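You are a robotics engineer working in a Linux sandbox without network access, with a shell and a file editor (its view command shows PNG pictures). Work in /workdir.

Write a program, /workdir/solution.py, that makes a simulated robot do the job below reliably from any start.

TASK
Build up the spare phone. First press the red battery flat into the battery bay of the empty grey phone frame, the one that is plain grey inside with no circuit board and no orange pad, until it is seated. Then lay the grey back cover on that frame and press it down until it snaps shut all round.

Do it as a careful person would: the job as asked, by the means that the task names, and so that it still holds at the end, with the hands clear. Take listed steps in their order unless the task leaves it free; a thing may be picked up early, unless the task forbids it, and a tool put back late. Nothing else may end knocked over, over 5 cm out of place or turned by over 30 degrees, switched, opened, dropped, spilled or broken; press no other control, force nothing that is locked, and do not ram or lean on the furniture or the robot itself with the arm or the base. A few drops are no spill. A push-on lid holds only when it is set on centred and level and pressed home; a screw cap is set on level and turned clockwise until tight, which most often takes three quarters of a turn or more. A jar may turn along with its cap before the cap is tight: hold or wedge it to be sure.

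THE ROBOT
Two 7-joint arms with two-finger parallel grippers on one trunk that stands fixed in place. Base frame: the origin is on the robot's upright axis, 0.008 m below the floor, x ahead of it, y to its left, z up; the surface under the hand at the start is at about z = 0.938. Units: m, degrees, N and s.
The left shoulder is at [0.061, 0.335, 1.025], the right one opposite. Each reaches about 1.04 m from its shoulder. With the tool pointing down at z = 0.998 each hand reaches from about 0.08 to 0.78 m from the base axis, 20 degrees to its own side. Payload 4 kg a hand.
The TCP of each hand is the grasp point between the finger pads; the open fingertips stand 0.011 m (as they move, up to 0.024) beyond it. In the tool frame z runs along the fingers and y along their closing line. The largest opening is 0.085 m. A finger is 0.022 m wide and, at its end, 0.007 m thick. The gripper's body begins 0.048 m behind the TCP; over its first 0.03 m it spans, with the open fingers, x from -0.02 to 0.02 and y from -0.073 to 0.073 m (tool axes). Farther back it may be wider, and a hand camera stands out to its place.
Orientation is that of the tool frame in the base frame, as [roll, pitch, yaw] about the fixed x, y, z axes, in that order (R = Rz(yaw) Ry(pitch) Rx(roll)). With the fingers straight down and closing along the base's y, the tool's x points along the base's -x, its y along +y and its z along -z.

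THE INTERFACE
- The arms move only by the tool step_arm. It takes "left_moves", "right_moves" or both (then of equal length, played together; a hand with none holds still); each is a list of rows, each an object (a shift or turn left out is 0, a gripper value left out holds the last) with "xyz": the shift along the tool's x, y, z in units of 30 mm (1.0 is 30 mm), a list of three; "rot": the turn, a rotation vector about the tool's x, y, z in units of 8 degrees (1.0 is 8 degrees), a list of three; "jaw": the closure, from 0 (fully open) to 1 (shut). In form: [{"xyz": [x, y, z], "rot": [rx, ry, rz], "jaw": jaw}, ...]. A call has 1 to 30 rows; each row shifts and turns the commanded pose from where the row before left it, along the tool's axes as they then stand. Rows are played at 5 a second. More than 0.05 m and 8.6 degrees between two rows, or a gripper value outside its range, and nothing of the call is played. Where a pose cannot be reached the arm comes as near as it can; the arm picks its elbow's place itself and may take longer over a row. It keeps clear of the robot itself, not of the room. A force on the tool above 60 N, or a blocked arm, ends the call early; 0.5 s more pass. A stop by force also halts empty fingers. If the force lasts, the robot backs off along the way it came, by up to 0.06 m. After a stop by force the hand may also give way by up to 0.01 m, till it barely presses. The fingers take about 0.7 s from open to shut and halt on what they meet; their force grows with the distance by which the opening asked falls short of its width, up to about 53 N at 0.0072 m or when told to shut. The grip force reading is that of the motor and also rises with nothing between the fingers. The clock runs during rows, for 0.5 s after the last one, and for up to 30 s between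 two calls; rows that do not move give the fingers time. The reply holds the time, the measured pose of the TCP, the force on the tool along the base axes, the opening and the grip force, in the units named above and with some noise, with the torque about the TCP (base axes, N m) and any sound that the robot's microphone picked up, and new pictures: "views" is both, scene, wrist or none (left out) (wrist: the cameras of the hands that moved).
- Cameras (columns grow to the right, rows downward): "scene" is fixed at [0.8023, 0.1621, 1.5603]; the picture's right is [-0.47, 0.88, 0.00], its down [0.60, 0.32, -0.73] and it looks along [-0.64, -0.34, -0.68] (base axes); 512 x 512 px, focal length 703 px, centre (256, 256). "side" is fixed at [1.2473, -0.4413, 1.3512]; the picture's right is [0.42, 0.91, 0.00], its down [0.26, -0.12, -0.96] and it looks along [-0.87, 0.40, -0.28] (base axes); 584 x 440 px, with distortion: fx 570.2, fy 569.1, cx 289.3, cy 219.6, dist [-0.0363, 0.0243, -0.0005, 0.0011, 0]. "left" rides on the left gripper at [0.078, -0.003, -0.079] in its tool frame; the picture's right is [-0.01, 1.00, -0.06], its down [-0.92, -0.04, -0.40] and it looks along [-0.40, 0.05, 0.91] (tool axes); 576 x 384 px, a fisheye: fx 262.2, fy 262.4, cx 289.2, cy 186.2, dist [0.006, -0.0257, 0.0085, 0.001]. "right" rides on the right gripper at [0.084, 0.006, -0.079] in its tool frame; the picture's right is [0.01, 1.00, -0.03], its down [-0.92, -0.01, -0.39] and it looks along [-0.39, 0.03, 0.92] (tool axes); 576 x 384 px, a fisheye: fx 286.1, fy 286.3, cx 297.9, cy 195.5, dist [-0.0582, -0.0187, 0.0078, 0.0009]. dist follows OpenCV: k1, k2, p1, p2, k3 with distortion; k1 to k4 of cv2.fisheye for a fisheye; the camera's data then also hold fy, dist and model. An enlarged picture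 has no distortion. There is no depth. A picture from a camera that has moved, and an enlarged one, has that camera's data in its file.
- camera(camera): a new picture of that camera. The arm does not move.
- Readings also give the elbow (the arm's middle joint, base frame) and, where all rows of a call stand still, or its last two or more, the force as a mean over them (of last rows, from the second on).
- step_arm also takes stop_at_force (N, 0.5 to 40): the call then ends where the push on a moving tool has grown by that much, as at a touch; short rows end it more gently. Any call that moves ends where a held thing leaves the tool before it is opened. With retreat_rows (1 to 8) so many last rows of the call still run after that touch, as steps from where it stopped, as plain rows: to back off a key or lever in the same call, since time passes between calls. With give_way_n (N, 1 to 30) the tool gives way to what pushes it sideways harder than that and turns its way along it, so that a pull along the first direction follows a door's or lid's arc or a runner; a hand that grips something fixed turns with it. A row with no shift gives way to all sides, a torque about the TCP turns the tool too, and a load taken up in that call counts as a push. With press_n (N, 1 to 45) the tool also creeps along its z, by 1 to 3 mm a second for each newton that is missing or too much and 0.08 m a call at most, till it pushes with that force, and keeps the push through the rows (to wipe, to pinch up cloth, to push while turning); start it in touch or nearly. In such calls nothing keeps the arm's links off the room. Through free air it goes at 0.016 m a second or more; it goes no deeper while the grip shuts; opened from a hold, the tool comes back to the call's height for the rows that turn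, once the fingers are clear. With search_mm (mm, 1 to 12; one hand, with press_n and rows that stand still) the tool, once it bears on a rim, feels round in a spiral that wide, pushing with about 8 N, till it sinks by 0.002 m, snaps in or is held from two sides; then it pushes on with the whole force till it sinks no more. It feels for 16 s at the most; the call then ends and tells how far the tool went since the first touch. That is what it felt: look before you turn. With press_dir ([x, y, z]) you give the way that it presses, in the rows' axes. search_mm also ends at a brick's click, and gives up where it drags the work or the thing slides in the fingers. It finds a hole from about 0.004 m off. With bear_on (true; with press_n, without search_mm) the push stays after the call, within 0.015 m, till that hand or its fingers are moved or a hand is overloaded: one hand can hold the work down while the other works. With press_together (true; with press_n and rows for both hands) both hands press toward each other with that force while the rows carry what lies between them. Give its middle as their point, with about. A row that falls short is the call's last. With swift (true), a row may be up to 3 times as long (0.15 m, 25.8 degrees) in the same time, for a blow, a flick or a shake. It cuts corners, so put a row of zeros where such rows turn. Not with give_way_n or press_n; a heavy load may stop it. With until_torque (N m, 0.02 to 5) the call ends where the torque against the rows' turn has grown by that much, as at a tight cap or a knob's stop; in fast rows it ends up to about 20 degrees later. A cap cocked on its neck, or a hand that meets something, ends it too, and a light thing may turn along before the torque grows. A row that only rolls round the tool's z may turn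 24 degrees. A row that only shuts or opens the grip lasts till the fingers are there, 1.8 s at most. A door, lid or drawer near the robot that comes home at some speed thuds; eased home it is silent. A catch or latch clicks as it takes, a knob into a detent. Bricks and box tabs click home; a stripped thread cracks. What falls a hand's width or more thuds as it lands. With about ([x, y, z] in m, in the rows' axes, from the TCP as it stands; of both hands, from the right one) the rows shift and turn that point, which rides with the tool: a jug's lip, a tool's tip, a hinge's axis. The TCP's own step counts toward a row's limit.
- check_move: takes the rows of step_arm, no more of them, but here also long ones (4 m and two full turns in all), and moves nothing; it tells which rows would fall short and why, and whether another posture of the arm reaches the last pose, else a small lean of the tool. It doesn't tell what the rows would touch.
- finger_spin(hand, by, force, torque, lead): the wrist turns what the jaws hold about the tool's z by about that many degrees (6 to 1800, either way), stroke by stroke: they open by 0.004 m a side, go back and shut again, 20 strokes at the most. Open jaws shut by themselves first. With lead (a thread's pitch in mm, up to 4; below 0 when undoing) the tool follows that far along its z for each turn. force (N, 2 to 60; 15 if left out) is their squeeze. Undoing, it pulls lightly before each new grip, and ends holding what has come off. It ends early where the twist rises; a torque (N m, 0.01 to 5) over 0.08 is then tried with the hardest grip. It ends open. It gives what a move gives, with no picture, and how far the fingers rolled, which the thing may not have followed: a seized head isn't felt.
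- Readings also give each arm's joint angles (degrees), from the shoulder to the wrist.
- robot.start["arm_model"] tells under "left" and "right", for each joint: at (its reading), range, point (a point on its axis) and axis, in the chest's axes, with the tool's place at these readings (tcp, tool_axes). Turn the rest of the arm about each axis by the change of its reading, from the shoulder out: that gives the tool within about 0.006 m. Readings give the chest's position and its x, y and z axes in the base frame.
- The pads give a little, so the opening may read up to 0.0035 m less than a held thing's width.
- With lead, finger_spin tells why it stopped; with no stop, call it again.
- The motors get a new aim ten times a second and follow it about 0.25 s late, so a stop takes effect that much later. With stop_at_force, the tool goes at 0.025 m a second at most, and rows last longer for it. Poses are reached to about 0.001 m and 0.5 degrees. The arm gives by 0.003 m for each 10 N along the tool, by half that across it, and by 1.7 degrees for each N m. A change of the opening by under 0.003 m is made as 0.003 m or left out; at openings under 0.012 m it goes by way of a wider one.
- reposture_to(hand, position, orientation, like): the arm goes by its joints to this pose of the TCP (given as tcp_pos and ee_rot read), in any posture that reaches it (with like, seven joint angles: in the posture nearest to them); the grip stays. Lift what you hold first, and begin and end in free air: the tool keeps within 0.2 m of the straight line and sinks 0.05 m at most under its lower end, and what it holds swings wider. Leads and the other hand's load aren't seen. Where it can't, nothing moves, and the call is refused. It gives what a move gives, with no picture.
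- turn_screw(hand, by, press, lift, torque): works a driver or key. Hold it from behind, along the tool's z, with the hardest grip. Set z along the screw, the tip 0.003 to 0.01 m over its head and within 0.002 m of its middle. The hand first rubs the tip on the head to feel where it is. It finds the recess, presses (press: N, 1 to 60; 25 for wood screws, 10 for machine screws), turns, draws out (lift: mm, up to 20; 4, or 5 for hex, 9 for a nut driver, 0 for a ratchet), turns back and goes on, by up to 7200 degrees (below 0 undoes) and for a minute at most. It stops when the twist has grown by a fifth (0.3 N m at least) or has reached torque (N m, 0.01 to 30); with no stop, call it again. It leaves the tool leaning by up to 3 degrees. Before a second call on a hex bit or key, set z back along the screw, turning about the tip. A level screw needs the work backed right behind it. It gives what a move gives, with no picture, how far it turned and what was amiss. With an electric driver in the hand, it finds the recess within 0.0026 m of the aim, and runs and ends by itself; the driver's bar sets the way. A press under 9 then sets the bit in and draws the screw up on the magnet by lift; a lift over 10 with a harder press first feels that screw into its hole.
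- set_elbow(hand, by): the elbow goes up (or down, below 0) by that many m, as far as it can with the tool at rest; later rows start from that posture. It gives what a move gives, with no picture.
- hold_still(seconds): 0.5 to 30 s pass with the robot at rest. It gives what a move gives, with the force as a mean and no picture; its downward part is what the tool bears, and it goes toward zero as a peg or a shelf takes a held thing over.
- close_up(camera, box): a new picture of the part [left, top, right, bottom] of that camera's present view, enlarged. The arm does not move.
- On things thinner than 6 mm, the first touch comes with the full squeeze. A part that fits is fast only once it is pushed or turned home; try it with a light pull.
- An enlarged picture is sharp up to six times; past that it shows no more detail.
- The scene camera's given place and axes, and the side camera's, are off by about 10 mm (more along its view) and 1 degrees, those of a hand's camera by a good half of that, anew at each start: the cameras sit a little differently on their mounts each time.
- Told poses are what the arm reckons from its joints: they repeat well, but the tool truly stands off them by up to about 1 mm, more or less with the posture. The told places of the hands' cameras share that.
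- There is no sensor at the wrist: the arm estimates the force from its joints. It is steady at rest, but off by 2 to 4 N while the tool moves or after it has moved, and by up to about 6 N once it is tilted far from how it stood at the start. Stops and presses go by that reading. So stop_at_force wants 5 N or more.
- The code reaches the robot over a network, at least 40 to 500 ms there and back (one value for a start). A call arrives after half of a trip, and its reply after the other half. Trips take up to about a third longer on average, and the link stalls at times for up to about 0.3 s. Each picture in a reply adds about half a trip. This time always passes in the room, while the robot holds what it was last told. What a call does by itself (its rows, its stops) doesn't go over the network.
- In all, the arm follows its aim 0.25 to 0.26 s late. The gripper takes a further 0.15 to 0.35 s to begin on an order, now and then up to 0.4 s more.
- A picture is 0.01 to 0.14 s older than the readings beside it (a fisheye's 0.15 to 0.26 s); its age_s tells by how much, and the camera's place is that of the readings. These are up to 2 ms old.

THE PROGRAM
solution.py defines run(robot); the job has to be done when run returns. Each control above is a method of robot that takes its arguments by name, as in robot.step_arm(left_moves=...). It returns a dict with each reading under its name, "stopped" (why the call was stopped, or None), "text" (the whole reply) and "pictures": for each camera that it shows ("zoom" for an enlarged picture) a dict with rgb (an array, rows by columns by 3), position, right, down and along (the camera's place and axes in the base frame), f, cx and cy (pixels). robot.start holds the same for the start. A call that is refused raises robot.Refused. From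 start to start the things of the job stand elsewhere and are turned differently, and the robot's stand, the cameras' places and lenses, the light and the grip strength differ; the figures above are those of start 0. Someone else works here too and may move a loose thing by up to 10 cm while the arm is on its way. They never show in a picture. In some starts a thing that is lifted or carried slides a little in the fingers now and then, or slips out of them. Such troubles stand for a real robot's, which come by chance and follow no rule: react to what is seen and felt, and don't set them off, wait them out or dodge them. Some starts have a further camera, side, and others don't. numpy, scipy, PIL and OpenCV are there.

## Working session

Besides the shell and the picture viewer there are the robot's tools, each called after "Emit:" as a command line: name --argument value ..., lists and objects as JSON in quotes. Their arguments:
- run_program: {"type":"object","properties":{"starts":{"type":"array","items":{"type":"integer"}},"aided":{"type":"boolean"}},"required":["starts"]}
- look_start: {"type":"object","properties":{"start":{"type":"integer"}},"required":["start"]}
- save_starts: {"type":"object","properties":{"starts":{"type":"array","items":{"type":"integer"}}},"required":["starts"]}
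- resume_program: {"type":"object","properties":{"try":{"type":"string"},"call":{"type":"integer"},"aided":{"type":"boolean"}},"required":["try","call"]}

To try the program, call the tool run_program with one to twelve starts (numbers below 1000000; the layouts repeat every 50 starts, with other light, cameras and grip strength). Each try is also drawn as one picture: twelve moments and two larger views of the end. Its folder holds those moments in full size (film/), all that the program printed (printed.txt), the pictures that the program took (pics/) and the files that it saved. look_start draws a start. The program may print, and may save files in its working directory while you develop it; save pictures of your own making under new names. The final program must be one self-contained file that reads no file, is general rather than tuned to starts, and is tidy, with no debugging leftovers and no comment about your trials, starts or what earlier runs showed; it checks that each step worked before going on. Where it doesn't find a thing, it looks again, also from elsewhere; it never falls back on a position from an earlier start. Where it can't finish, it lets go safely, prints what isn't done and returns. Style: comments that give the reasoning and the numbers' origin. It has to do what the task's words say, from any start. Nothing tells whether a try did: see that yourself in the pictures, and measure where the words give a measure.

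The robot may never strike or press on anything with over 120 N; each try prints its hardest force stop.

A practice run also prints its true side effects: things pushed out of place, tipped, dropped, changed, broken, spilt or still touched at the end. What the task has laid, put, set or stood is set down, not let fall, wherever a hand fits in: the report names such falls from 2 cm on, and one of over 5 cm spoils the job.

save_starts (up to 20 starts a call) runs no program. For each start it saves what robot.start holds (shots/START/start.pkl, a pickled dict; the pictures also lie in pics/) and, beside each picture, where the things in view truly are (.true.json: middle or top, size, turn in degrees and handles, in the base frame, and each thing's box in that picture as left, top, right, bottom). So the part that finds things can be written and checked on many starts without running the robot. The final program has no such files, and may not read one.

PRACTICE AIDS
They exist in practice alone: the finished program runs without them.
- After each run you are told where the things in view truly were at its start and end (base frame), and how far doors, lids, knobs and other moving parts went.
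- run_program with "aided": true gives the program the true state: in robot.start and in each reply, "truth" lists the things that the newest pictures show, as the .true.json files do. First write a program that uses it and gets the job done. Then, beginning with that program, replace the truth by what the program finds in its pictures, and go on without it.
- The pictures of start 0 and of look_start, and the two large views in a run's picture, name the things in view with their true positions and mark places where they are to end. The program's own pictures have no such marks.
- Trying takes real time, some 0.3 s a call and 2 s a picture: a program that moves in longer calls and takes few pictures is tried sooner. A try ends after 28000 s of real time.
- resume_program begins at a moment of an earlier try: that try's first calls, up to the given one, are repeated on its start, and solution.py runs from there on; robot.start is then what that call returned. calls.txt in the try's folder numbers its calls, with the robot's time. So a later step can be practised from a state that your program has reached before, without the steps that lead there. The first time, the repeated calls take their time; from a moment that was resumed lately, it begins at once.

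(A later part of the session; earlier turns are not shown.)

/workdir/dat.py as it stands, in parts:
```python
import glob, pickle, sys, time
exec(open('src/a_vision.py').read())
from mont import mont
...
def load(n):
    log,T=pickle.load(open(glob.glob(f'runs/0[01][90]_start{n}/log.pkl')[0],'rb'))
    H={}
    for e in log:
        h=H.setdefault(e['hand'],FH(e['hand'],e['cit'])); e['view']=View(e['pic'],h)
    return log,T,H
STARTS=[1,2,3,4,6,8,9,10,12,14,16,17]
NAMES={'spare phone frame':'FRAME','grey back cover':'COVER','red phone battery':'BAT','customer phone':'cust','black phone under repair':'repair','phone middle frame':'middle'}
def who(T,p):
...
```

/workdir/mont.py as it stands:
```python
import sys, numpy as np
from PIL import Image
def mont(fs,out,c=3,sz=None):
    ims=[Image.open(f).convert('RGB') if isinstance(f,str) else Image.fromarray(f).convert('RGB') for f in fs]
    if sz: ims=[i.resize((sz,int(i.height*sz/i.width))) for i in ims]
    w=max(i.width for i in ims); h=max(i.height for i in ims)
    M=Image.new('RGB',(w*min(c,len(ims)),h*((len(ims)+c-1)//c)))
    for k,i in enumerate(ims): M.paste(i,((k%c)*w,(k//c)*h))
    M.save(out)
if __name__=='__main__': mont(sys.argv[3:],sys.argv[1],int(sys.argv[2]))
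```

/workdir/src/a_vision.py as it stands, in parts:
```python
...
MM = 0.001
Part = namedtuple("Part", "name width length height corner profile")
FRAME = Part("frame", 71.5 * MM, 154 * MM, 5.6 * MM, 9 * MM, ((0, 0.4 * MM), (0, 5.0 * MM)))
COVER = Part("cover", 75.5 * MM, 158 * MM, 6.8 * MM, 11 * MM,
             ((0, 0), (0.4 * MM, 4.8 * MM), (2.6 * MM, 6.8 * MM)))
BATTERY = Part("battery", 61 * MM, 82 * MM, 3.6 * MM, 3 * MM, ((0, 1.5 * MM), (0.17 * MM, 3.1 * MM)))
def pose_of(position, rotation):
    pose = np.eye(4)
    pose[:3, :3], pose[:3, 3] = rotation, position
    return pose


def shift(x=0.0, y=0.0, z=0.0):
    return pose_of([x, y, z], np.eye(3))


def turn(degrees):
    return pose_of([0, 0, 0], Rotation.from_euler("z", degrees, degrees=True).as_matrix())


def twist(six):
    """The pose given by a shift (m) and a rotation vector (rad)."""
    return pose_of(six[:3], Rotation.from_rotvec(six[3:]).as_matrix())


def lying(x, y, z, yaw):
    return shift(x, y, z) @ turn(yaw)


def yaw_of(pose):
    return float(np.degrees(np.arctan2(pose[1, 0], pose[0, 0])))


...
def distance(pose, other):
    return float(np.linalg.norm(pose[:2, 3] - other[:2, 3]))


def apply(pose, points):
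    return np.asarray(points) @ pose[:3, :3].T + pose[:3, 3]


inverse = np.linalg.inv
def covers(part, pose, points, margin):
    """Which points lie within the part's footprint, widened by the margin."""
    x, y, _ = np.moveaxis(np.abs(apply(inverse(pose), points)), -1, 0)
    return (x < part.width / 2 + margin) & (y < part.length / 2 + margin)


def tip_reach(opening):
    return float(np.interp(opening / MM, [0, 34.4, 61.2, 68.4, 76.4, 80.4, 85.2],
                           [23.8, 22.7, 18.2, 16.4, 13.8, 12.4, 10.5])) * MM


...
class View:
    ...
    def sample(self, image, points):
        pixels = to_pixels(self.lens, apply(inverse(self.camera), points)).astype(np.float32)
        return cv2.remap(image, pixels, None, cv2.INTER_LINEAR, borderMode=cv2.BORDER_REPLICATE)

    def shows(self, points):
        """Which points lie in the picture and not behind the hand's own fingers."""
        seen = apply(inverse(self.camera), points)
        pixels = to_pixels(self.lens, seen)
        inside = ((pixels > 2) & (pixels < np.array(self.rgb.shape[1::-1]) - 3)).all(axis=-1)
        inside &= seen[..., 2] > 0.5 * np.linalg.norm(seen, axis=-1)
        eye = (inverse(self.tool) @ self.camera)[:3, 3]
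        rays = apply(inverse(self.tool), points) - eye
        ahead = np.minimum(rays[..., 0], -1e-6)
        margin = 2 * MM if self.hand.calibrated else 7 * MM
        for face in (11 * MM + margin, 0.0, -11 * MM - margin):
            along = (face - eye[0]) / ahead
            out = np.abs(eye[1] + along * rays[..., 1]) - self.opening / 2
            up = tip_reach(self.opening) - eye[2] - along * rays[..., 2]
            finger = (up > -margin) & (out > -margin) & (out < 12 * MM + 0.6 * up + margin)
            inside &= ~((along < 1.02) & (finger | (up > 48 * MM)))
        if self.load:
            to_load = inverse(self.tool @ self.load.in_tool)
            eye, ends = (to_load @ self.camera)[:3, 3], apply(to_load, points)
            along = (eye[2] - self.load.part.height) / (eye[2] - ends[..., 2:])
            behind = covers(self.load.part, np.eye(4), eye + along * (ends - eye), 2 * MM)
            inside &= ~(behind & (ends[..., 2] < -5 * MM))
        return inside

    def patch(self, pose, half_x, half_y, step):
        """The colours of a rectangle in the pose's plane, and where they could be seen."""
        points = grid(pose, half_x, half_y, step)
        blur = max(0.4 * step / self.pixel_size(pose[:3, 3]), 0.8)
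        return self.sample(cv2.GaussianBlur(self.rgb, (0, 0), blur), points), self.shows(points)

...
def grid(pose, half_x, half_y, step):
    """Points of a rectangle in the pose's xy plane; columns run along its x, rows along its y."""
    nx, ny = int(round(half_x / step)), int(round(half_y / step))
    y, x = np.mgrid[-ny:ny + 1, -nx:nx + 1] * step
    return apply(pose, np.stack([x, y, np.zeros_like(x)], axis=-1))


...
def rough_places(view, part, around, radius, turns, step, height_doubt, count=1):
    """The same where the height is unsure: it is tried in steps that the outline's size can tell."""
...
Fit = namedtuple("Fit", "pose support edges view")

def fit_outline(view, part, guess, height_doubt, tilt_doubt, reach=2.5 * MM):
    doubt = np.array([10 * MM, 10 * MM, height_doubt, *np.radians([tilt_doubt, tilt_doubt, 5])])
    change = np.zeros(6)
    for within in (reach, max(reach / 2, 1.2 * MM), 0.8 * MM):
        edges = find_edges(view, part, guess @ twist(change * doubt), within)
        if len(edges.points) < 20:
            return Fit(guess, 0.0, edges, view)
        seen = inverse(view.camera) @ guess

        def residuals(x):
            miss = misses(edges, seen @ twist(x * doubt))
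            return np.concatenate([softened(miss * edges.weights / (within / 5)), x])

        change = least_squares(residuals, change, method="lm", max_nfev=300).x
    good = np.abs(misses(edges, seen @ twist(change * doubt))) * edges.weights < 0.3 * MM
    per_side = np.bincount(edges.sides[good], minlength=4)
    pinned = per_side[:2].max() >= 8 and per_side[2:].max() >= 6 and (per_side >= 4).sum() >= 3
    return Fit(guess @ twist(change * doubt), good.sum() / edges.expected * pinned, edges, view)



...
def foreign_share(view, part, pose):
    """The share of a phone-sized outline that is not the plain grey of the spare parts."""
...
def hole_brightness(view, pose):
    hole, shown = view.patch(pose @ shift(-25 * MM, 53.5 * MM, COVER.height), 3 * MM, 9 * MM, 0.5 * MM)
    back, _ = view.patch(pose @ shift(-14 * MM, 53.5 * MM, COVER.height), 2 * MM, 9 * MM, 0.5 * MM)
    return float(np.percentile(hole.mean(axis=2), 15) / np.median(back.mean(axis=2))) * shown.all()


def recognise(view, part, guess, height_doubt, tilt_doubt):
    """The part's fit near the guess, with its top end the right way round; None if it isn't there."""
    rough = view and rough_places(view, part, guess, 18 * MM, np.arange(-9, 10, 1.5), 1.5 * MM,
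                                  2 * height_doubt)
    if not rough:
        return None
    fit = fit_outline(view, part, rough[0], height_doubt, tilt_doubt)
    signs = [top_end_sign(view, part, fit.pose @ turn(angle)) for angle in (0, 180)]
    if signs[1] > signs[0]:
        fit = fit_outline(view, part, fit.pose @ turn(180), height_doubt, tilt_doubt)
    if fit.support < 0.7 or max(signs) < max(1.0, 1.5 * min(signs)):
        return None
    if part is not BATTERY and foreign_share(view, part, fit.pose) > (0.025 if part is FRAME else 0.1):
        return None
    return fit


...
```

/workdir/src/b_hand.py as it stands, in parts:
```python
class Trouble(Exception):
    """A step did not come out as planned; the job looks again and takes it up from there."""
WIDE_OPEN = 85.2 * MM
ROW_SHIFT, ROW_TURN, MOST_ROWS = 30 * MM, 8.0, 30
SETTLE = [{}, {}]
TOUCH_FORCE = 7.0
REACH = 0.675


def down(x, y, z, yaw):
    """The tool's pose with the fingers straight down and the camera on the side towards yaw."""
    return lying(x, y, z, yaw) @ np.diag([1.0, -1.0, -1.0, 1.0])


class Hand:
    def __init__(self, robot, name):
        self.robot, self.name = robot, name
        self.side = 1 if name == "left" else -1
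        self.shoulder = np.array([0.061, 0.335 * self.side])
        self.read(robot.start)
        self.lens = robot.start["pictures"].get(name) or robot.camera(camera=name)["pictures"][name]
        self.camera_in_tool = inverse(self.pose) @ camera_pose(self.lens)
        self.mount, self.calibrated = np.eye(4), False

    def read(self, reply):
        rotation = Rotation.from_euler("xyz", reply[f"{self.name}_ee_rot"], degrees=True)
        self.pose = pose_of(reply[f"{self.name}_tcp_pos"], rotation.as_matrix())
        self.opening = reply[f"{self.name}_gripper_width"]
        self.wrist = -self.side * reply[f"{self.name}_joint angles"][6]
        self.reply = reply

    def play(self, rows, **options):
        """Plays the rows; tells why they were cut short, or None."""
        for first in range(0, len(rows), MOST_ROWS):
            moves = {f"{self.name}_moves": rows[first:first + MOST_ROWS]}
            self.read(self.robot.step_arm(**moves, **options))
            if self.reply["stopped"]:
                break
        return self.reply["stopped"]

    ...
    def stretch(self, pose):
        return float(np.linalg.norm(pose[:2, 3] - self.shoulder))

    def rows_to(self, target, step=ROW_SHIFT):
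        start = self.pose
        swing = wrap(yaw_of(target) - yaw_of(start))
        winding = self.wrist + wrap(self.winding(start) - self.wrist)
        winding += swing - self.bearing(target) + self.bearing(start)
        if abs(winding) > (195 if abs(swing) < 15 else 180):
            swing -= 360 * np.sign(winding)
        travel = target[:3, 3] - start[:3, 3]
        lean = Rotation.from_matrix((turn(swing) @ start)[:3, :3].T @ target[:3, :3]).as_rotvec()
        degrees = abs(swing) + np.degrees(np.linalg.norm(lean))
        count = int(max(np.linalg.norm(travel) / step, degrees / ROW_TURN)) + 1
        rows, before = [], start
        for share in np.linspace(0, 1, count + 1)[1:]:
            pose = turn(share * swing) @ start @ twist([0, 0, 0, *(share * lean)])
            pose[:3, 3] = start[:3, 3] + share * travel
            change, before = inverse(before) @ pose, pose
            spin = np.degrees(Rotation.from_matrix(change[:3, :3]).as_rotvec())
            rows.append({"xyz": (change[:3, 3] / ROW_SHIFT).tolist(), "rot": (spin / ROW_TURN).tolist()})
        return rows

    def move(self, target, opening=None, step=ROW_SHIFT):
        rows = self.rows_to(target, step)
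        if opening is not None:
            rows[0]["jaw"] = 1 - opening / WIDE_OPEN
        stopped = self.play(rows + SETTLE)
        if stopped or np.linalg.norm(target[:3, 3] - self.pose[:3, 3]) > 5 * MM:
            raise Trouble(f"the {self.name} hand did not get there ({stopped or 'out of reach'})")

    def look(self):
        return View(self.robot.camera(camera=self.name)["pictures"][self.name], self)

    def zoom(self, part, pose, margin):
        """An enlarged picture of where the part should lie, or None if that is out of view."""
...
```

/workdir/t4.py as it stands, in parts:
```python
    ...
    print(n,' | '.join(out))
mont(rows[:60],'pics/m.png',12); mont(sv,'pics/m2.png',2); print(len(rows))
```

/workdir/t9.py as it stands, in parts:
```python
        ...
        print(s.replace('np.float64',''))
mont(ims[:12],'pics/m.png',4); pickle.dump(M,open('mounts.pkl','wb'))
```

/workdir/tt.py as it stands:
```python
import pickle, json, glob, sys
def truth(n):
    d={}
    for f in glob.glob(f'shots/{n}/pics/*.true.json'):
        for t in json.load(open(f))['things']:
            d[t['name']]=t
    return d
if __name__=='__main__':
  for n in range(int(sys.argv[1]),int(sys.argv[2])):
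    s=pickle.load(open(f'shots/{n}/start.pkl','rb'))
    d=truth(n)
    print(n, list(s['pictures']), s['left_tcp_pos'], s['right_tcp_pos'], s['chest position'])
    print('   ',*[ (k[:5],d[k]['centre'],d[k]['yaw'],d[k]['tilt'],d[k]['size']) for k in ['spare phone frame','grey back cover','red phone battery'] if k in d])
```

View /workdir/pics/m.png

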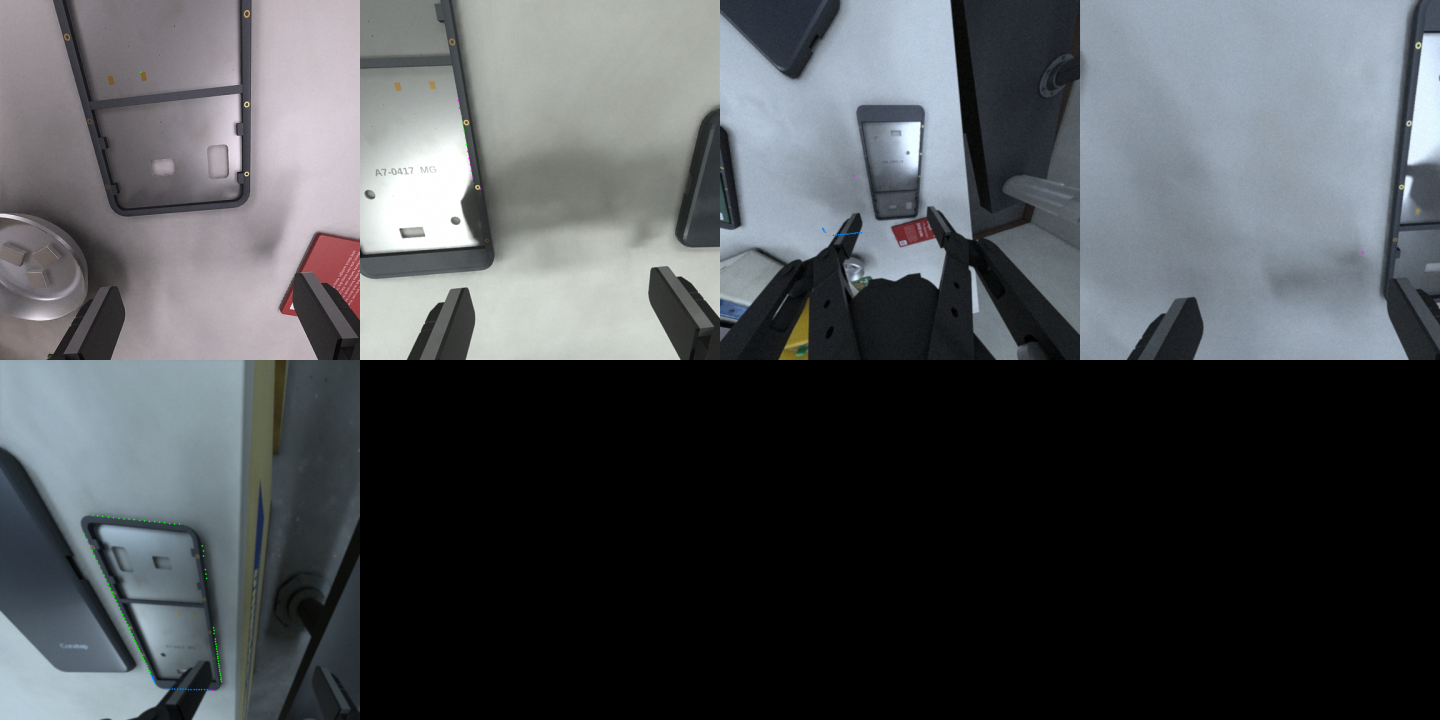

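```bash
cd /workdir && python3 - <<'EOF'
s=open('src/a_vision.py').read()
s=s.replace("def fit_outline(view, part, guess, height_doubt, tilt_doubt, reach=2.5 * MM):","def fit_outline(view, part, guess, height_doubt, tilt_doubt, reach):")
s=s.replace("""    fit = fit_outline(view, part, rough[0], height_doubt, tilt_doubt)
""","""    fit = max((fit_outline(view, part, pose, height_doubt, tilt_doubt, reach * MM)
               for pose, reach in ((guess, 2.5), (rough[0], 2.5), (rough[0], 5))),
              key=lambda fit: fit.support)
""")
s=s.replace("fit.pose @ turn(180), height_doubt, tilt_doubt)","fit.pose @ turn(180), height_doubt, tilt_doubt, 1.2 * MM)")
open('src/a_vision.py','w').write(s)
EOF
python3 t9.py | sed 's/\[(.*[0-9]s//'
```

```text
 1 left   | 0.99 [-0.27 -1.06 -0.27] 0.03 | 1.00 [-0.64 -1.65  0.21] -0.17
 1 right  | 0.99 [ 0.78 -1.2   0.48] -0.03 | 0.99 [ 0.77 -0.94 -0.04] -0.07
 2 left   | 1.00 [-0.17  0.52  0.22] -0.07 | 1.00 [-0.04  0.4   0.21] -0.16
 2 right  | 1.00 [-0.39  0.15  0.33] 0.21 | 1.00 [-0.21  0.25 -0.39] 0.21Traceback (most recent call last):
  File "/workdir/t9.py", line 18, in <module>
    s+=' | None'; ims.append(cv2.resize(draw(e['view'],[(FRAME,fit_outline(e['view'],FRAME,e['guess'],0.0005,0.15))]),(360,360),interpolation=cv2.INTER_AREA))
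                                                               ~~~~~~~~~~~^^^^^^^^^^^^^^^^^^^^^^^^^^^^^^^^^^^^^^^^
TypeError: fit_outline() missing 1 required positional argument: 'reach'
```

```bash
cd /workdir && sed -i "s/e\['guess'\],0.0005,0.15))/e['guess'],0.0005,0.15,0.0025))/" t9.py && python3 t9.py | sed 's/\[(.*[0-9]s//' | sed -n '5,24p'
python3 - <<'EOF'
s=open('src/b_hand.py').read()
s=s.replace("""        self.mount, self.calibrated = np.eye(4), False
""","""        self.mount, self.table, self.calibrated = np.eye(4), TABLE, False
        self.load, self.snaps = None, 0
""")
s=s.replace("REACH = 0.675\n","REACH = 0.675\nTABLE = 0.938\n\nLoad = namedtuple(\"Load\", \"part in_tool origin\")\n")
s=s.replace("""            if self.reply["stopped"]:
""","""            self.snaps += any(line.startswith("heard") and ("snap" in line or "click" in line)
                              for line in self.reply["text"].splitlines())
            if self.reply["stopped"]:
""")
s=s.replace("""    def rows_to(self, target, step=ROW_SHIFT):
        start""","""    def within_reach(self, pose):
        excess = max(1 - (REACH - 0.02) / self.stretch(pose), 0.0)
        return shift(*excess * (self.shoulder - pose[:2, 3])) @ pose

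    def way_to(self, target, step=ROW_SHIFT):
        start""")
s=s.replace("""        rows, before = [], start
        for share in np.linspace(0, 1, count + 1)[1:]:
            pose = turn(share * swing) @ start @ twist([0, 0, 0, *(share * lean)])
            pose[:3, 3] = start[:3, 3] + share * travel
            change, before = inverse(before) @ pose, pose
""","""        return [pose_of(start[:3, 3] + share * travel,
                        (turn(share * swing) @ start @ twist([0, 0, 0, *(share * lean)]))[:3, :3])
                for share in np.linspace(0, 1, count + 1)]

    def rows_to(self, target, step=ROW_SHIFT):
        way, rows = self.way_to(target, step), []
        for before, after in zip(way, way[1:]):
            change = inverse(before) @ after
""")
s=s.replace("""    def look(self):""",'''    def rise(self, height):
        self.move(shift(z=height) @ self.pose, step=10 * MM)

    def set_opening(self, opening):
        self.play([{"jaw": 1 - opening / WIDE_OPEN}] * 3 + SETTLE)

    @property
    def tip_height(self):
        return self.pose[2, 3] - tip_reach(self.opening) - self.table

    def over(self, place, facing, tip_height, opening):
        """The tool's pose above a place, with the fingers closing across its width."""
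        return down(*place[:2, 3], self.table + tip_height + tip_reach(opening), yaw_of(place) + facing)

    def touch(self, depth):
        """Goes straight down until it meets something, and tells the fingertips' height there."""
        rows = self.rows_to(shift(z=-depth - 6 * MM) @ self.pose, 1.3 * MM)
        stopped = self.play(rows, stop_at_force=TOUCH_FORCE)
        if "force" not in str(stopped):
            raise Trouble(f"the {self.name} hand met nothing on its way down ({stopped})")
        return self.tip_height

    def stand_by(self, x, y):
        """Goes to a high pose with the camera on the robot's side, and with the elbow straight up."""
        if self.tip_height < 30 * MM:
            self.rise(40 * MM)
        bearing = self.bearing(shift(x, y * self.side))
        target = down(x, y * self.side, TABLE + 0.265, bearing - 150 * self.side)
        joints = self.reply[f"{self.name}_joint angles"]
        if joints[1] < 0 or abs(joints[2]) > 40:
            if self.tip_height < 0.14:
                self.move(shift(z=0.15 - self.tip_height) @ self.within_reach(self.pose))
            try:
                self.read(self.robot.reposture_to(
                    hand=self.name, position=target[:3, 3].tolist(), orientation=[180, 0, yaw_of(target)],
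                    like=[-self.side * bearing, 20, 0, 52, 0, 108, 150]))
            except self.robot.Refused as refusal:
                print(f"The {self.name} arm keeps its posture: {refusal}")
        self.move(target, WIDE_OPEN)

    def look(self):''')
open('src/b_hand.py','w').write(s)
s=open('src/a_vision.py').read()
s+='''

def clutter(view, pose, half_x, half_y, step):
    """Where a rectangle on the table shows anything but bare table, and where it was seen at all."""
    rgb, shown = view.patch(pose, half_x, half_y, step)
    grey, brightest = rgb.mean(axis=2), rgb.max(axis=2)
    coloured = (brightest - rgb.min(axis=2)) / (brightest + 0.15) > 0.12
    detailed = np.abs(grey - cv2.GaussianBlur(grey, (0, 0), 1.5)) > 0.035
    return shown & ((grey < 0.4) | coloured | detailed), shown


class TableMap:
    """What is bare table and where other things stand, leaving out the three parts of the job."""

    def __init__(self, views, places):
        area = (lying(0.55, 0, np.mean([view.hand.table for view in views]), 0), 0.36, 0.52, 4 * MM)
        self.points = grid(*area)
        cluttered, shown = np.any([clutter(view, *area) for view in views], axis=0)
        bare = shown & ~cluttered
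        for part, place in places.items():
            cluttered &= ~covers(part, place, self.points, 20 * MM)
        regions, _ = ndimage.label(bare)
        rows, columns = np.nonzero(regions == 1 + np.bincount(regions[bare] - 1, minlength=1).argmax())
        top = np.zeros(bare.shape, np.uint8)
        if len(rows):
            cv2.fillConvexPoly(top, cv2.convexHull(np.stack([columns, rows], axis=1)), 1)
        self.bare, self.things = (top > 0) & shown & ~cluttered, (top > 0) & cluttered

    def bare_share(self, part, pose, margin):
        under = covers(part, pose, self.points, margin)
        return (self.bare & under).sum() / max(under.sum(), 1)

    def things_under(self, part, poses, margin):
        things = self.points[self.things]
        return any(covers(part, pose, things, margin).sum() > 5 for pose in poses)
'''
open('src/a_vision.py','w').write(s)
EOF
cat > t10.py <<'EOF'
from dat import *
import tt
ims=[]
for n in (1,3,4,9,12,17):
    log,T,H=load(n); T0=tt.truth(n)
    for h in H.values(): h.table=0.938
    V=[e['view'] for e in log if e['tag']=='survey']
    pl={p:lying(*T0[k]['centre'],T0[k]['yaw']) for p,k in ((FRAME,'spare phone frame'),(COVER,'grey back cover'),(BATTERY,'red phone battery'))}
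    m=TableMap(V,pl)
    o=np.where(V[1].shows(m.points)[...,None]&(m.points[...,1:2]<0),*[np.clip(v.sample(v.rgb,m.points)*200,0,255) for v in V[::-1]]).astype(np.uint8)
    o[m.bare,0]//=2; o[m.things,0]=255
    ims.append(cv2.resize(np.rot90(o).copy(),None,fx=1.8,fy=1.8))
mont(ims,'pics/m.png',3)
M=pickle.load(open('mounts.pkl','rb')); ims=[]
for n in STARTS:
    log,T,H=load(n)
    for h in H: H[h].mount=M[n,h]; H[h].calibrated=True
    for e in log:
        if e['tag']=='over':
            c,sh=clutter(e['view'],e['guess'],0.075,0.09,0.001); o=np.clip(e['view'].patch(e['guess'],0.075,0.09,0.001)[0]*200,0,255).astype(np.uint8); o[c,0]=255; ims.append(o)
mont(ims,'pics/m2.png',7)
EOF
python3 t10.py
```

```text
 3 left   | 1.00 [-0.42 -0.62  0.77] -0.73 | None
 3 right 
 4 left   | 1.00 [0.56 2.38 0.71] -0.98 | 1.00 [0.47 0.72 0.4 ] -0.87
 4 right  | 1.00 [ 1.02  0.59 -0.41] 0.72 | 1.00 [ 1.23  0.78 -0.02] 0.67
 6 left   | 0.99 [0.46 1.15 0.25] -0.07 | None
 6 right  | 0.97 [ 2.17 -0.38  1.59] 1.13 | 0.86 [-0.15  1.56  0.13] 1.11
 8 left   | None | None
 8 right  | 1.00 [ 0.24  0.04 -0.05] 0.09 | 1.00 [-0.18  0.61  0.26] 0.17
 9 left   | 0.99 [-0.02 -0.64 -0.93] 1.05 | 0.99 [0.27 0.9  0.54] 1.08
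 9 right  | 1.00 [-0.27 -0.43 -0.43] -0.18 | 1.00 [ 0.1  -0.28  0.11] -0.17
10 left   | 0.99 [0.07 2.31 0.14] -0.48 | 1.00 [0.58 0.44 0.23] -0.32
10 right  | 1.00 [-0.3  -0.16  0.22] -0.40
12 left   | 1.00 [ 0.03 -0.76 -0.07] -0.00 | 0.94 [ 0.01 -0.3   0.23] 0.01
12 right 
14 left   | 1.00 [-0.09  1.3   0.16] -0.92 | 1.00 [ 0.25 -0.02  0.21] -0.95
14 right  | 1.00 [ 0.64 -1.11 -0.22] 0.40 | 1.00 [ 0.65 -0.08  0.05] 0.44
16 left   | 1.00 [-0.45 -0.72 -0.81] 0.43 | 1.00 [0.01 0.2  0.43] 0.53
16 right  | 1.00 [ 0.25  0.9  -0.04] -1.24 | 1.00 [ 0.45 -0.47  0.09] -1.07
17 left   | 1.00 [-0.06 -0.98  0.28] 0.53 | 1.00 [0.39 0.17 0.18] 0.56
17 right  | 1.00 [ 0.57 -0.21  0.07] 0.11 | 1.00 [ 0.5   0.24 -0.08] 0.13
```

View /workdir/pics/m.png

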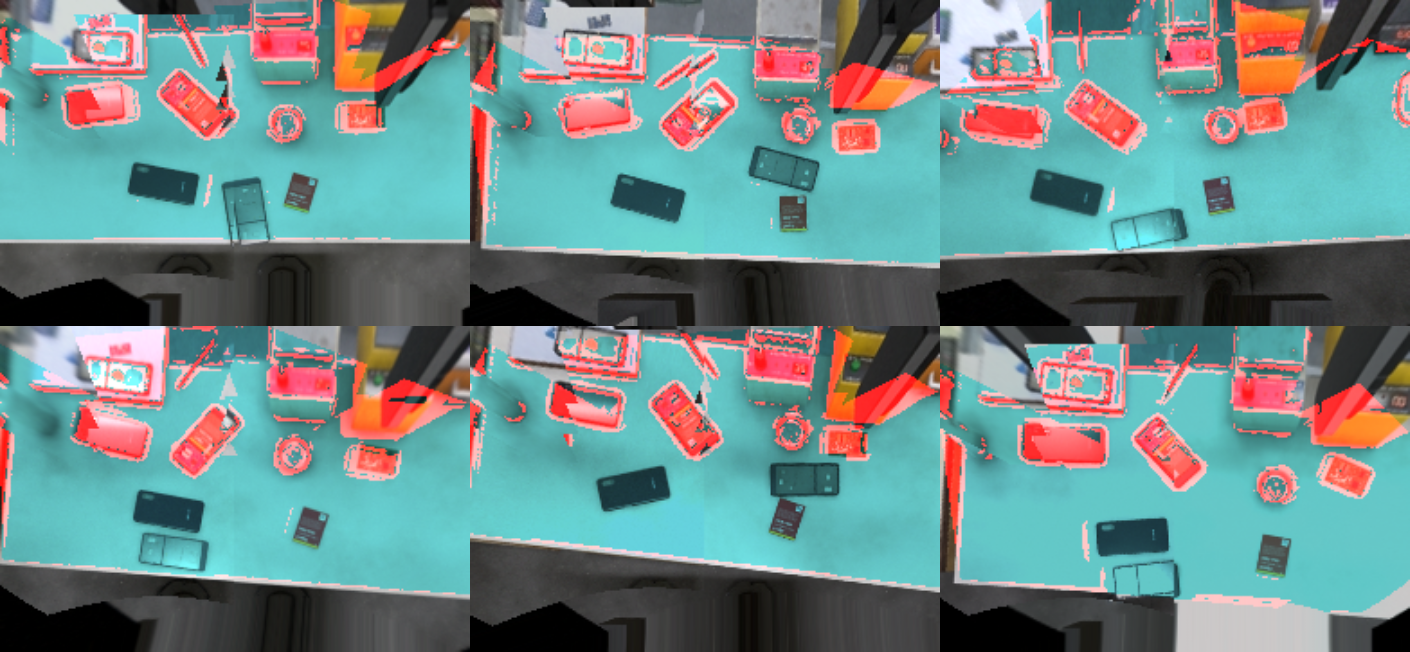

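View /workdir/pics/m2.png

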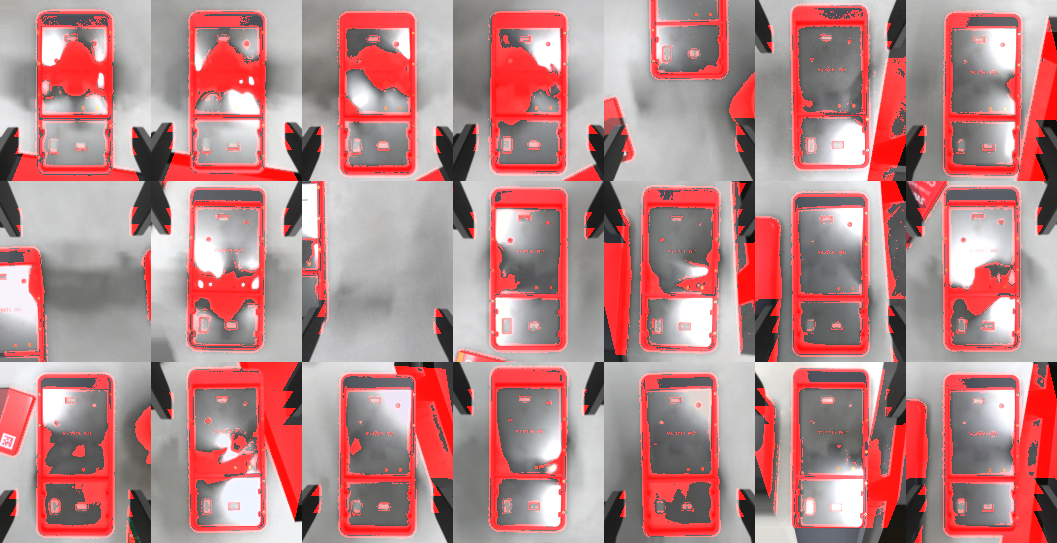

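```bash
cd /workdir && python3 - <<'EOF'
s=open('src/a_vision.py').read()
s=s.replace("for face in (11 * MM + margin, 0.0, -11 * MM - margin):","for face in np.linspace(-1, 1, 9) * (11 * MM + margin):")
s=s.replace("(out < 12 * MM + 0.6 * up + margin)","(out < 12 * MM + 0.7 * up + margin)")
s=s.replace("""        area = (lying(0.55, 0, np.mean([view.hand.table for view in views]), 0), 0.36, 0.52, 4 * MM)
        self.points = grid(*area)
        cluttered, shown = np.any([clutter(view, *area) for view in views], axis=0)
""","""        area = (lying(0.55, 0, height, 0), 0.36, 0.52, 4 * MM)
        self.points = grid(*area)
        cluttered, shown = np.any([clutter(view, *area) & (self.points[..., 1] * view.hand.side > -0.06)
                                   for view in views], axis=0)
""")
s=s.replace("def __init__(self, views, places):","def __init__(self, views, places, height):")
open('src/a_vision.py','w').write(s)
EOF
cat > src/c_job.py <<'EOF'


Seat = namedtuple("Seat", "along grip_height landing loose home")
SEATS = {BATTERY: Seat(-20 * MM, 0.8 * MM, (1.5 * MM, 6.0 * MM), 7.2 * MM, 5.8 * MM),
         COVER: Seat(0.0, 1.6 * MM, (0.5 * MM, 2.4 * MM), 9.2 * MM, 7.3 * MM)}
FINGERTIPS = Part("fingertips", 22 * MM, 22 * MM, 0, 0, ())
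PLAY, SQUEEZE = 7 * MM, 3.3 * MM
LOW, HIGH = 14 * MM, 27 * MM
VANTAGES = [(0.45, 0.15), (0.55, 0.15), (0.37, 0.15), (0.48, 0.30)]
PARKED = (0.45, 0.47)
NEARBY = 0.13
ATTEMPTS = 8


def tilt_of(pose):
    return float(np.degrees(np.arccos(min(abs(pose[2, 2]), 1.0))))


def corner_gap(part, pose, other):
    """How far, seen from above, the part's corners lie apart in two poses, at the most."""
    corners = [[x * part.width / 2, y * part.length / 2, 0] for x in (-1, 1) for y in (-1, 1)]
    return float(np.abs(apply(inverse(other) @ pose, corners) - corners)[:, :2].max())


def finger_room(view, part, pose, offsets):
    """The bare table beside the part, on its tighter side, for a grasp at each offset along it."""
    area = (pose, part.width / 2 + 22 * MM, part.length / 2 + 15 * MM, 1 * MM)
    x, y, _ = apply(inverse(pose), grid(*area)[clutter(view, *area)[0]]).T
    gap = np.abs(x) - part.width / 2
    return np.array([min(gap[(gap > 7 * MM) & (np.abs(y - offset) < 13 * MM)], default=22 * MM)
                     for offset in offsets])


class Job:
    def __init__(self, robot):
        self.robot = robot
        self.hands = [Hand(robot, "left"), Hand(robot, "right")]
        self.to_do = [BATTERY, COVER]
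        self.places, self.map = {}, None

    def seat(self, part):
        return self.places[FRAME] @ shift(y=SEATS[part].along)

    def on_frame(self, part):
        if part not in self.places or FRAME not in self.places:
            return False
        footprint = grid(self.places[part], part.width / 2, part.length / 2, 3 * MM)
        return covers(FRAME, self.places[FRAME], footprint, -4 * MM).any()

    def sight(self, hand, part, guess, height_doubt=0.0):
        if not hand.calibrated:
            doubts = (10 * MM, 2.0)
        elif part is FRAME:
            doubts = (max(0.5 * MM, height_doubt), 0.15)
        else:
            doubts = (max(4 * MM, height_doubt), 3.0)
        if hand.calibrated:
            guess = lying(*guess[:2, 3], hand.table, yaw_of(guess))
        return recognise(hand.zoom(part, guess, 14 * MM), part, guess, *doubts)

    def search(self, view, part, around, radius):
        """Goes through the part-sized outlines in a wide picture and looks closely at each."""
        hand = view.hand
        around = lying(*around[:2, 3], hand.table, 0)
        for guess in rough_places(view, part, around, radius, np.arange(0, 180, 3), 2.5 * MM,
                                  6 * MM if hand.calibrated else 20 * MM, count=6):
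            if min(other.stretch(guess) for other in self.hands) > REACH + 0.03:
                continue
            if part is not BATTERY and foreign_share(view, FRAME, guess) > 0.3:
                continue
            fit = self.sight(hand, part, guess, 2 * MM)
            familiar = part in self.places and distance(guess, self.places[part]) < NEARBY
            if fit and (part is not COVER or familiar or hole_brightness(fit.view, fit.pose) > 1.12):
                return fit
        return None

    def survey(self):
        wanted, found = [FRAME, *self.to_do], {}
        for vantage in VANTAGES:
            for hand in sorted(self.hands, key=lambda hand: hand.pose[1, 3] * hand.side):
                hand.stand_by(*vantage)
            views = [hand.look() for hand in self.hands]
            for part in wanted:
                for view in views[::-1] if part is COVER else views:
                    if part not in found:
                        fit = self.search(view, part, shift(x=0.12) @ view.camera, 0.27)
                        if fit:
                            found[part] = self.places[part] = fit.pose
            if vantage == VANTAGES[0]:
                overview = views
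            if all(part in found for part in self.to_do) and (FRAME in found or self.on_frame(wanted[1])):
                break
        self.map = TableMap(overview, found, np.median([place[2, 3] for place in found.values()] or TABLE))
        if FRAME not in found and wanted[1] is COVER and COVER in found and not self.on_frame(COVER):
            self.places[FRAME] = found[COVER]
        for part in wanted[:2]:
            if part not in self.places:
                raise Trouble(f"the {part.name} is nowhere to be seen")

    def find(self, hand, part):
        """Finds the part from where the hand stands: where it last lay, or else near that."""
        fit = (self.sight(hand, part, self.places[part])
               or self.search(hand.look(), part, self.places[part], NEARBY))
        if not fit:
            raise Trouble(f"the {part.name} is no longer where it was")
        return fit

    def inspect(self, hand, part, facing):
        """Measures the part from right above, following it if it has been moved."""
        for _ in range(3):
            place = self.places[part]
            hand.move(hand.within_reach(hand.over(place, facing, 36 * MM, WIDE_OPEN) @ shift(x=-30 * MM)),
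                      WIDE_OPEN)
            fit = self.find(hand, part)
            self.places[part] = fit.pose
            if corner_gap(part, fit.pose, place) < 15 * MM:
                return fit
        raise Trouble(f"the {part.name} keeps moving")

    def free_place(self, part, near, margin, suits=lambda place: True):
        """The nearest place where the part would lie on bare table, clear of the other parts too."""
        shifts = grid(np.eye(4), 0.24, 0.24, 8 * MM).reshape(-1, 3)
        for offset in sorted(shifts, key=np.linalg.norm):
            place = shift(*offset) @ near
            footprint = grid(place, part.width / 2, part.length / 2, 5 * MM)
            if (suits(place)
                    and not any(covers(other, pose, footprint, margin).any()
                                for other, pose in self.places.items() if other is not part)
                    and self.map.bare_share(part, place, margin) == 1):
                return place
        raise Trouble(f"there is no free place for the {part.name}")

    def calibrate(self, hand, part):
        fits = []
        for winding, back, aside, height in ((-125, 20, 55, 90), (-40, 60, -55, 50),
                                             (40, 20, -55, 80), (125, 60, 55, 50)):
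            for _ in range(2):
                place = self.places[part]
                above = down(*place[:2, 3], place[2, 3] + (height + 15) * MM,
                             hand.bearing(place) + winding * hand.side)
                hand.move(hand.within_reach(above @ shift(-back * MM, aside * MM)))
                fit = self.find(hand, part)
                self.places[part] = fit.pose
                if distance(fit.pose, place) < 30 * MM:
                    fits.append(fit)
                    break
                fits = []
        if len(fits) < 3:
            raise Trouble(f"the {part.name} was moved while the camera was being checked")
        hand.table = fit.pose[2, 3]
        spot = self.free_place(FINGERTIPS, fit.pose, 22 * MM, lambda place: hand.stretch(place) < REACH - 0.03)
        hand.move(down(*spot[:2, 3], hand.pose[2, 3], hand.bearing(spot) + hand.winding(hand.pose)), 0.0)
        hand.rise(22 * MM - hand.tip_height)
        hand.table += hand.touch(45 * MM)
        hand.rise(25 * MM)
        mount, place, worst = solve_mount(fits, hand.table)
        if worst > 0.5 * MM:
            raise Trouble(f"the views of the {part.name} do not agree")
        hand.mount, hand.calibrated, self.places[part] = mount, True, place

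    def choose(self, places):
        """The hand, and the way round, that serves these places with most ease; None if none can."""
        options = []
        for hand in self.hands:
            stretch = max(hand.stretch(place) for place in places)
            for facing in (90, -90):
                winding = max(abs(hand.winding(place @ turn(facing))) for place in places)
                cost = (max(stretch, 0.55) + max(stretch - 0.63, 0) + 0.004 * max(winding - 150, 0)
                        + 0.0001 * winding - 0.08 * hand.calibrated)
                if stretch < REACH or len(places) == 1:
                    options.append((cost, hand, facing))
        return min(options, key=lambda option: option[0])[1:] if options else None

    def call_up(self, hand, part):
        """Gets the other hand out of the way, and this one's camera calibrated on the part."""
        for other in self.hands:
            if other is not hand and other.pose[1, 3] * other.side < PARKED[1] - 0.02:
                other.stand_by(*PARKED)
        if not hand.calibrated:
            self.calibrate(hand, part)

    def pick(self, hand, part, facing, frame_fit=None):
        offsets = np.arange(-0.25, 0.251, 0.025) * part.length
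        fit = self.inspect(hand, part, facing)
        room = finger_room(fit.view, part, fit.pose, offsets)
        stacked = self.on_frame(part)
        cost = np.abs(offsets) / 8 + np.maximum(18 * MM - room, 0) + (room < 10 * MM)
        if frame_fit and part is COVER:
            cost += np.maximum(20 * MM - finger_room(frame_fit.view, part, frame_fit.pose, offsets), 0)
        grasp = fit.pose @ shift(y=offsets[cost.argmin()])

        opening = part.width + PLAY
        hand.move(hand.over(grasp, facing, 25 * MM, opening), opening)
        hand.move(hand.over(grasp, facing, 16 * MM, opening))
        ground = hand.touch(16 * MM)
        if stacked:
            place = fit.pose
            sides = apply(grasp, [[-part.width / 2, 0, 0], [part.width / 2, 0, 0]])
            ground = max(ground, sides[:, 2].min() - hand.table - 0.5 * MM)
        elif abs(ground) < 1.8 * MM:
            place = lying(*fit.pose[:2, 3], hand.table + ground, yaw_of(fit.pose))
        else:
            raise Trouble(f"the fingers did not get down beside the {part.name}")
        hand.rise(hand.over(grasp, facing, ground + SEATS[part].grip_height, part.width)[2, 3]
                  - hand.pose[2, 3])
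        hand.set_opening(part.width - SQUEEZE)
        if abs(hand.opening - part.width) > 1.8 * MM:
            raise Trouble(f"the fingers did not close on the {part.name}")
        hand.load = Load(part, inverse(hand.pose) @ place, place)
        hand.rise(LOW - 4 * MM * stacked)

    def carry(self, hand, place):
        """Takes the load to just above a place."""
        part, in_tool, _ = hand.load

        def holding(pose, height):
            return lying(*pose[:2, 3], hand.table + height, yaw_of(pose)) @ inverse(in_tool)

        way = [pose @ in_tool for pose in hand.way_to(holding(place, LOW))]
        height = HIGH if self.map.things_under(part, way, 8 * MM) else LOW
        if way[0][2, 3] < hand.table + height - 2 * MM:
            hand.move(holding(way[0], height))
        hand.move(holding(place, max(height, way[0][2, 3] - hand.table)), step=20 * MM)

    def check_load(self, hand):
        """Measures how the load sits in the fingers, as it may have slid."""
        part, in_tool, _ = hand.load
        load, hand.load = hand.load, None
        view = hand.zoom(part, hand.pose @ in_tool, 12 * MM)
        hand.load = load
        fit = recognise(view, part, view.tool @ in_tool, 2 * MM, 4.0)
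        if not fit:
            raise Trouble(f"the {part.name} does not sit properly in the fingers")
        hand.load = load._replace(in_tool=inverse(view.tool) @ fit.pose)

    def lower(self, hand, place, start_height):
        """Lowers the load on to a place, and tells how high above the table it came to rest."""
        for height in (start_height + 3 * MM, start_height + 1.5 * MM, start_height):
            hand.move(lying(*place[:2, 3], hand.table + height, yaw_of(place)) @ inverse(hand.load.in_tool))
        hand.touch(start_height)
        return (hand.pose @ hand.load.in_tool)[2, 3] - hand.table

    def release(self, hand):
        part, in_tool, _ = hand.load
        self.places[part], hand.load = hand.pose @ in_tool, None
        hand.set_opening(part.width + PLAY)
        hand.rise(30 * MM)

    def set_down(self, hand, place):
        self.carry(hand, place)
        self.lower(hand, place, 11 * MM)
        self.release(hand)

    def lay(self, hand, part):
        for spread in (0, 0.7 * MM, 1.3 * MM):
            aside = 0.6 * part.width + FRAME.width / 2 + 11 * MM
            beside = max((self.places[FRAME] @ shift(x=sign * aside) for sign in (-1, 1)),
                         key=lambda place: self.map.bare_share(part, place, 10 * MM)
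                         - max(hand.stretch(place) - REACH + 0.02, 0) * 20 - distance(place, hand.pose) / 4)
            self.carry(hand, hand.within_reach(beside))
            self.check_load(hand)
            frame = self.find(hand, FRAME).pose
            if spread or corner_gap(FRAME, frame, self.places[FRAME]) > 2 * MM:
                self.places[FRAME] = frame
            self.carry(hand, self.seat(part))
            nudges = [(0, 0)] + [(1, 0), (-1, 0), (0, 1), (0, -1)] * bool(spread)
            for x, y in nudges:
                self.check_load(hand)
                height = self.lower(hand, self.seat(part) @ shift(x * spread, y * spread), 8 * MM)
                lowest, highest = SEATS[part].landing
                if lowest < height < highest:
                    return self.release(hand)
                hand.rise(LOW - height)
                if height <= lowest:
                    break
        raise Trouble(f"the {part.name} does not go down into place")

    def feel(self, hand, place, facing):
        """The height of whatever lies at a place, by a light touch of the shut fingers."""
        if hand.opening > 5 * MM:
            hand.move(hand.over(place, facing, 22 * MM, 0.0), 0.0)
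        elif hand.tip_height < 12 * MM:
            hand.rise(13 * MM - hand.tip_height)
        hand.move(hand.over(place, facing, 14 * MM, 0.0))
        return hand.touch(14 * MM)

    def rests_in_seat(self, hand, part, facing):
        self.inspect(hand, part, facing)
        if corner_gap(part, self.places[part], self.seat(part)) > 3.5 * MM:
            return False
        height = self.feel(hand, self.places[part], facing)
        if 4.4 * MM < height < SEATS[part].loose:
            return True
        hand.rise(25 * MM)
        return False

    def press(self, hand, part, facing):
        for force in (20, 36, 45):
            hand.play([{}] * 10, press_n=force)
            height = self.feel(hand, self.places[part], facing)
            if height < SEATS[part].home:
                hand.rise(25 * MM)
                return
        raise Trouble(f"the {part.name} does not snap home")

    def install(self, part):
        if not self.choose([self.places[part], self.seat(part)]):
            taker, _ = self.choose([self.seat(part)])
            hand, facing = self.choose([self.places[part]])
            self.call_up(hand, part)
            self.pick(hand, part, facing)
            self.set_down(hand, self.free_place(part, self.places[part], 16 * MM, lambda place: max(
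                hand.stretch(place), taker.stretch(place)) < REACH - 0.04))
        hand, facing = self.choose([self.places[part], self.seat(part)]) or self.choose([self.seat(part)])
        stacked = self.on_frame(part)
        self.call_up(hand, part if stacked else FRAME)
        if not (stacked and self.rests_in_seat(hand, part, facing)):
            self.pick(hand, part, facing, None if stacked else self.inspect(hand, FRAME, facing))
            self.lay(hand, part)
            if not self.rests_in_seat(hand, part, facing):
                raise Trouble(f"the {part.name} lies askew on the frame")
        self.press(hand, part, facing)

    def let_go(self, hand):
        if hand.load and abs(hand.opening - hand.load.part.width) < 1.8 * MM:
            self.set_down(hand, self.free_place(hand.load.part, hand.load.origin, 16 * MM,
                                                lambda place: hand.stretch(place) < REACH - 0.02))
        elif hand.load:
            self.release(hand)

    def build(self):
        failures, must_look = 0, True
        while self.to_do and failures < ATTEMPTS:
            try:
                if must_look:
                    for hand in self.hands:
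                        self.let_go(hand)
                    self.survey()
                self.install(self.to_do[0])
                print(f"The {self.to_do.pop(0).name} is pressed home.")
                failures, must_look = 0, False
            except (Trouble, self.robot.Refused) as trouble:
                print(f"Looking again: {trouble}.")
                failures, must_look = failures + 1, True


def run(robot):
    job = Job(robot)
    job.build()
    for hand in job.hands:
        job.let_go(hand)
        hand.stand_by(*PARKED)
    for part in job.to_do:
        print(f"Not done: the {part.name} is not pressed home.")
EOF
cat > src/x_debug.py <<'EOF'


# ---- debug tail ----
import time as _time, pickle as _pickle
np.set_printoptions(precision=2,suppress=True,linewidth=200)
_out=open('dbg.txt','w'); _T=[0]; _LOG=[]
def _p(*a): print('%6.1f'%_T[0],*a,file=_out,flush=True)
def _ps(p): return '[%.2f %.2f %.2f y%.2f t%.2f]'%(*p[:3,3]*1e3,yaw_of(p),tilt_of(p))
def _fmt(a):
    if isinstance(a,(Hand,Part)): return a.name
    if isinstance(a,Fit): return 'Fit(%.2f %s)'%(a.support,_ps(a.pose))
    if isinstance(a,View): return 'view'
    if isinstance(a,np.ndarray): return _ps(a) if a.shape==(4,4) else str(np.round(a*1e3).astype(int))
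    if isinstance(a,(float,np.floating)): return '%.2f'%(a*1e3)
    if isinstance(a,(list,tuple)): return '('+' '.join(map(_fmt,a))+')'
    return '' if isinstance(a,Job) or callable(a) else str(a)
def _wrap(cls,name,pre=False):
    f=getattr(cls,name) if cls else globals()[name]
    def g(*a,**k):
        if pre: _p('>',name,*map(_fmt,a))
        r=f(*a,**k)
        if not pre: _p(name,*map(_fmt,a),'->',_fmt(r))
        return r
    setattr(cls,name,g) if cls else globals().__setitem__(name,g)
for _n in 'sight choose lower feel free_place'.split(): _wrap(Job,_n)
for _n in 'survey calibrate pick lay carry release press'.split(): _wrap(Job,_n,True)
_wrap(Hand,'touch'); _wrap(None,'finger_room')
_sm=solve_mount
def solve_mount(f,t):
    r=_sm(f,t); _p('mount',r[0][:3,3]*1e3,np.degrees(Rotation.from_matrix(r[0][:3,:3]).as_rotvec()),_fmt(r[1:])); return r
_cl=Job.check_load
def _check_load(s,h):
    b=h.load.in_tool; r=_cl(s,h); d=inverse(b)@h.load.in_tool
    _p('check_load change',d[:3,3]*1e3,np.degrees(Rotation.from_matrix(d[:3,:3]).as_rotvec())); return r
Job.check_load=_check_load
_rec=recognise
def recognise(view,part,guess,*d):
    r=_rec(view,part,guess,*d)
    if view is not None:
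        h=view.hand
        _LOG.append(dict(pic=view.lens,hand=h.name,opening=view.opening,cit=h.camera_in_tool,mount=h.mount,cal=h.calibrated,load=view.load and (view.load.part.name,view.load.in_tool),part=part.name,guess=guess,doubts=d,pose=r and r.pose,t=_T[0]))
        if not r: _p('   not recognised: log',len(_LOG)-1)
    return r
class _Robot:
    def __init__(s,r): s.r=r; s.start=r.start; s.Refused=r.Refused; s.n=0
    def __getattr__(s,name):
        def f(**k):
            r=getattr(s.r,name)(**k); s.n+=1; _T[0]=r.get('t',_T[0])
            if name not in('camera','close_up'):
                ex=[l for l in r['text'].split('\n') if not l.startswith(('left_','right_','chest','t:','left joints','right joints')) and 'as much as was asked' not in l]
                h=k.get('hand') or ('left' if 'left_moves' in k else 'right')
                if ex or 'press_n' in k or name!='step_arm': _p('   #%d'%s.n,name,k.get('press_n',''),r.get(h+'_tcp_pos'),r.get(h+'_ft_force'),r.get(h+'_gripper_width'),r.get(h+'_joint angles'),ex)
            return r
        return f
_print=print
def print(*a,**k):
    if 'file' not in k: _p('PRINT',*a)
    _print(*a,**k)
_run=run
def run(robot):
    t=_time.process_time()
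    try: _run(_Robot(robot))
    finally:
        _p('cpu',_time.process_time()-t); _pickle.dump(_LOG,open('log.pkl','wb'))
EOF
cat > build.sh <<'EOF'
cd /workdir; cat src/a_vision.py src/b_hand.py src/c_job.py $@ > solution.py; python3 -m py_compile solution.py
EOF
sh build.sh src/x_debug.py
```

```text
(no output)
```

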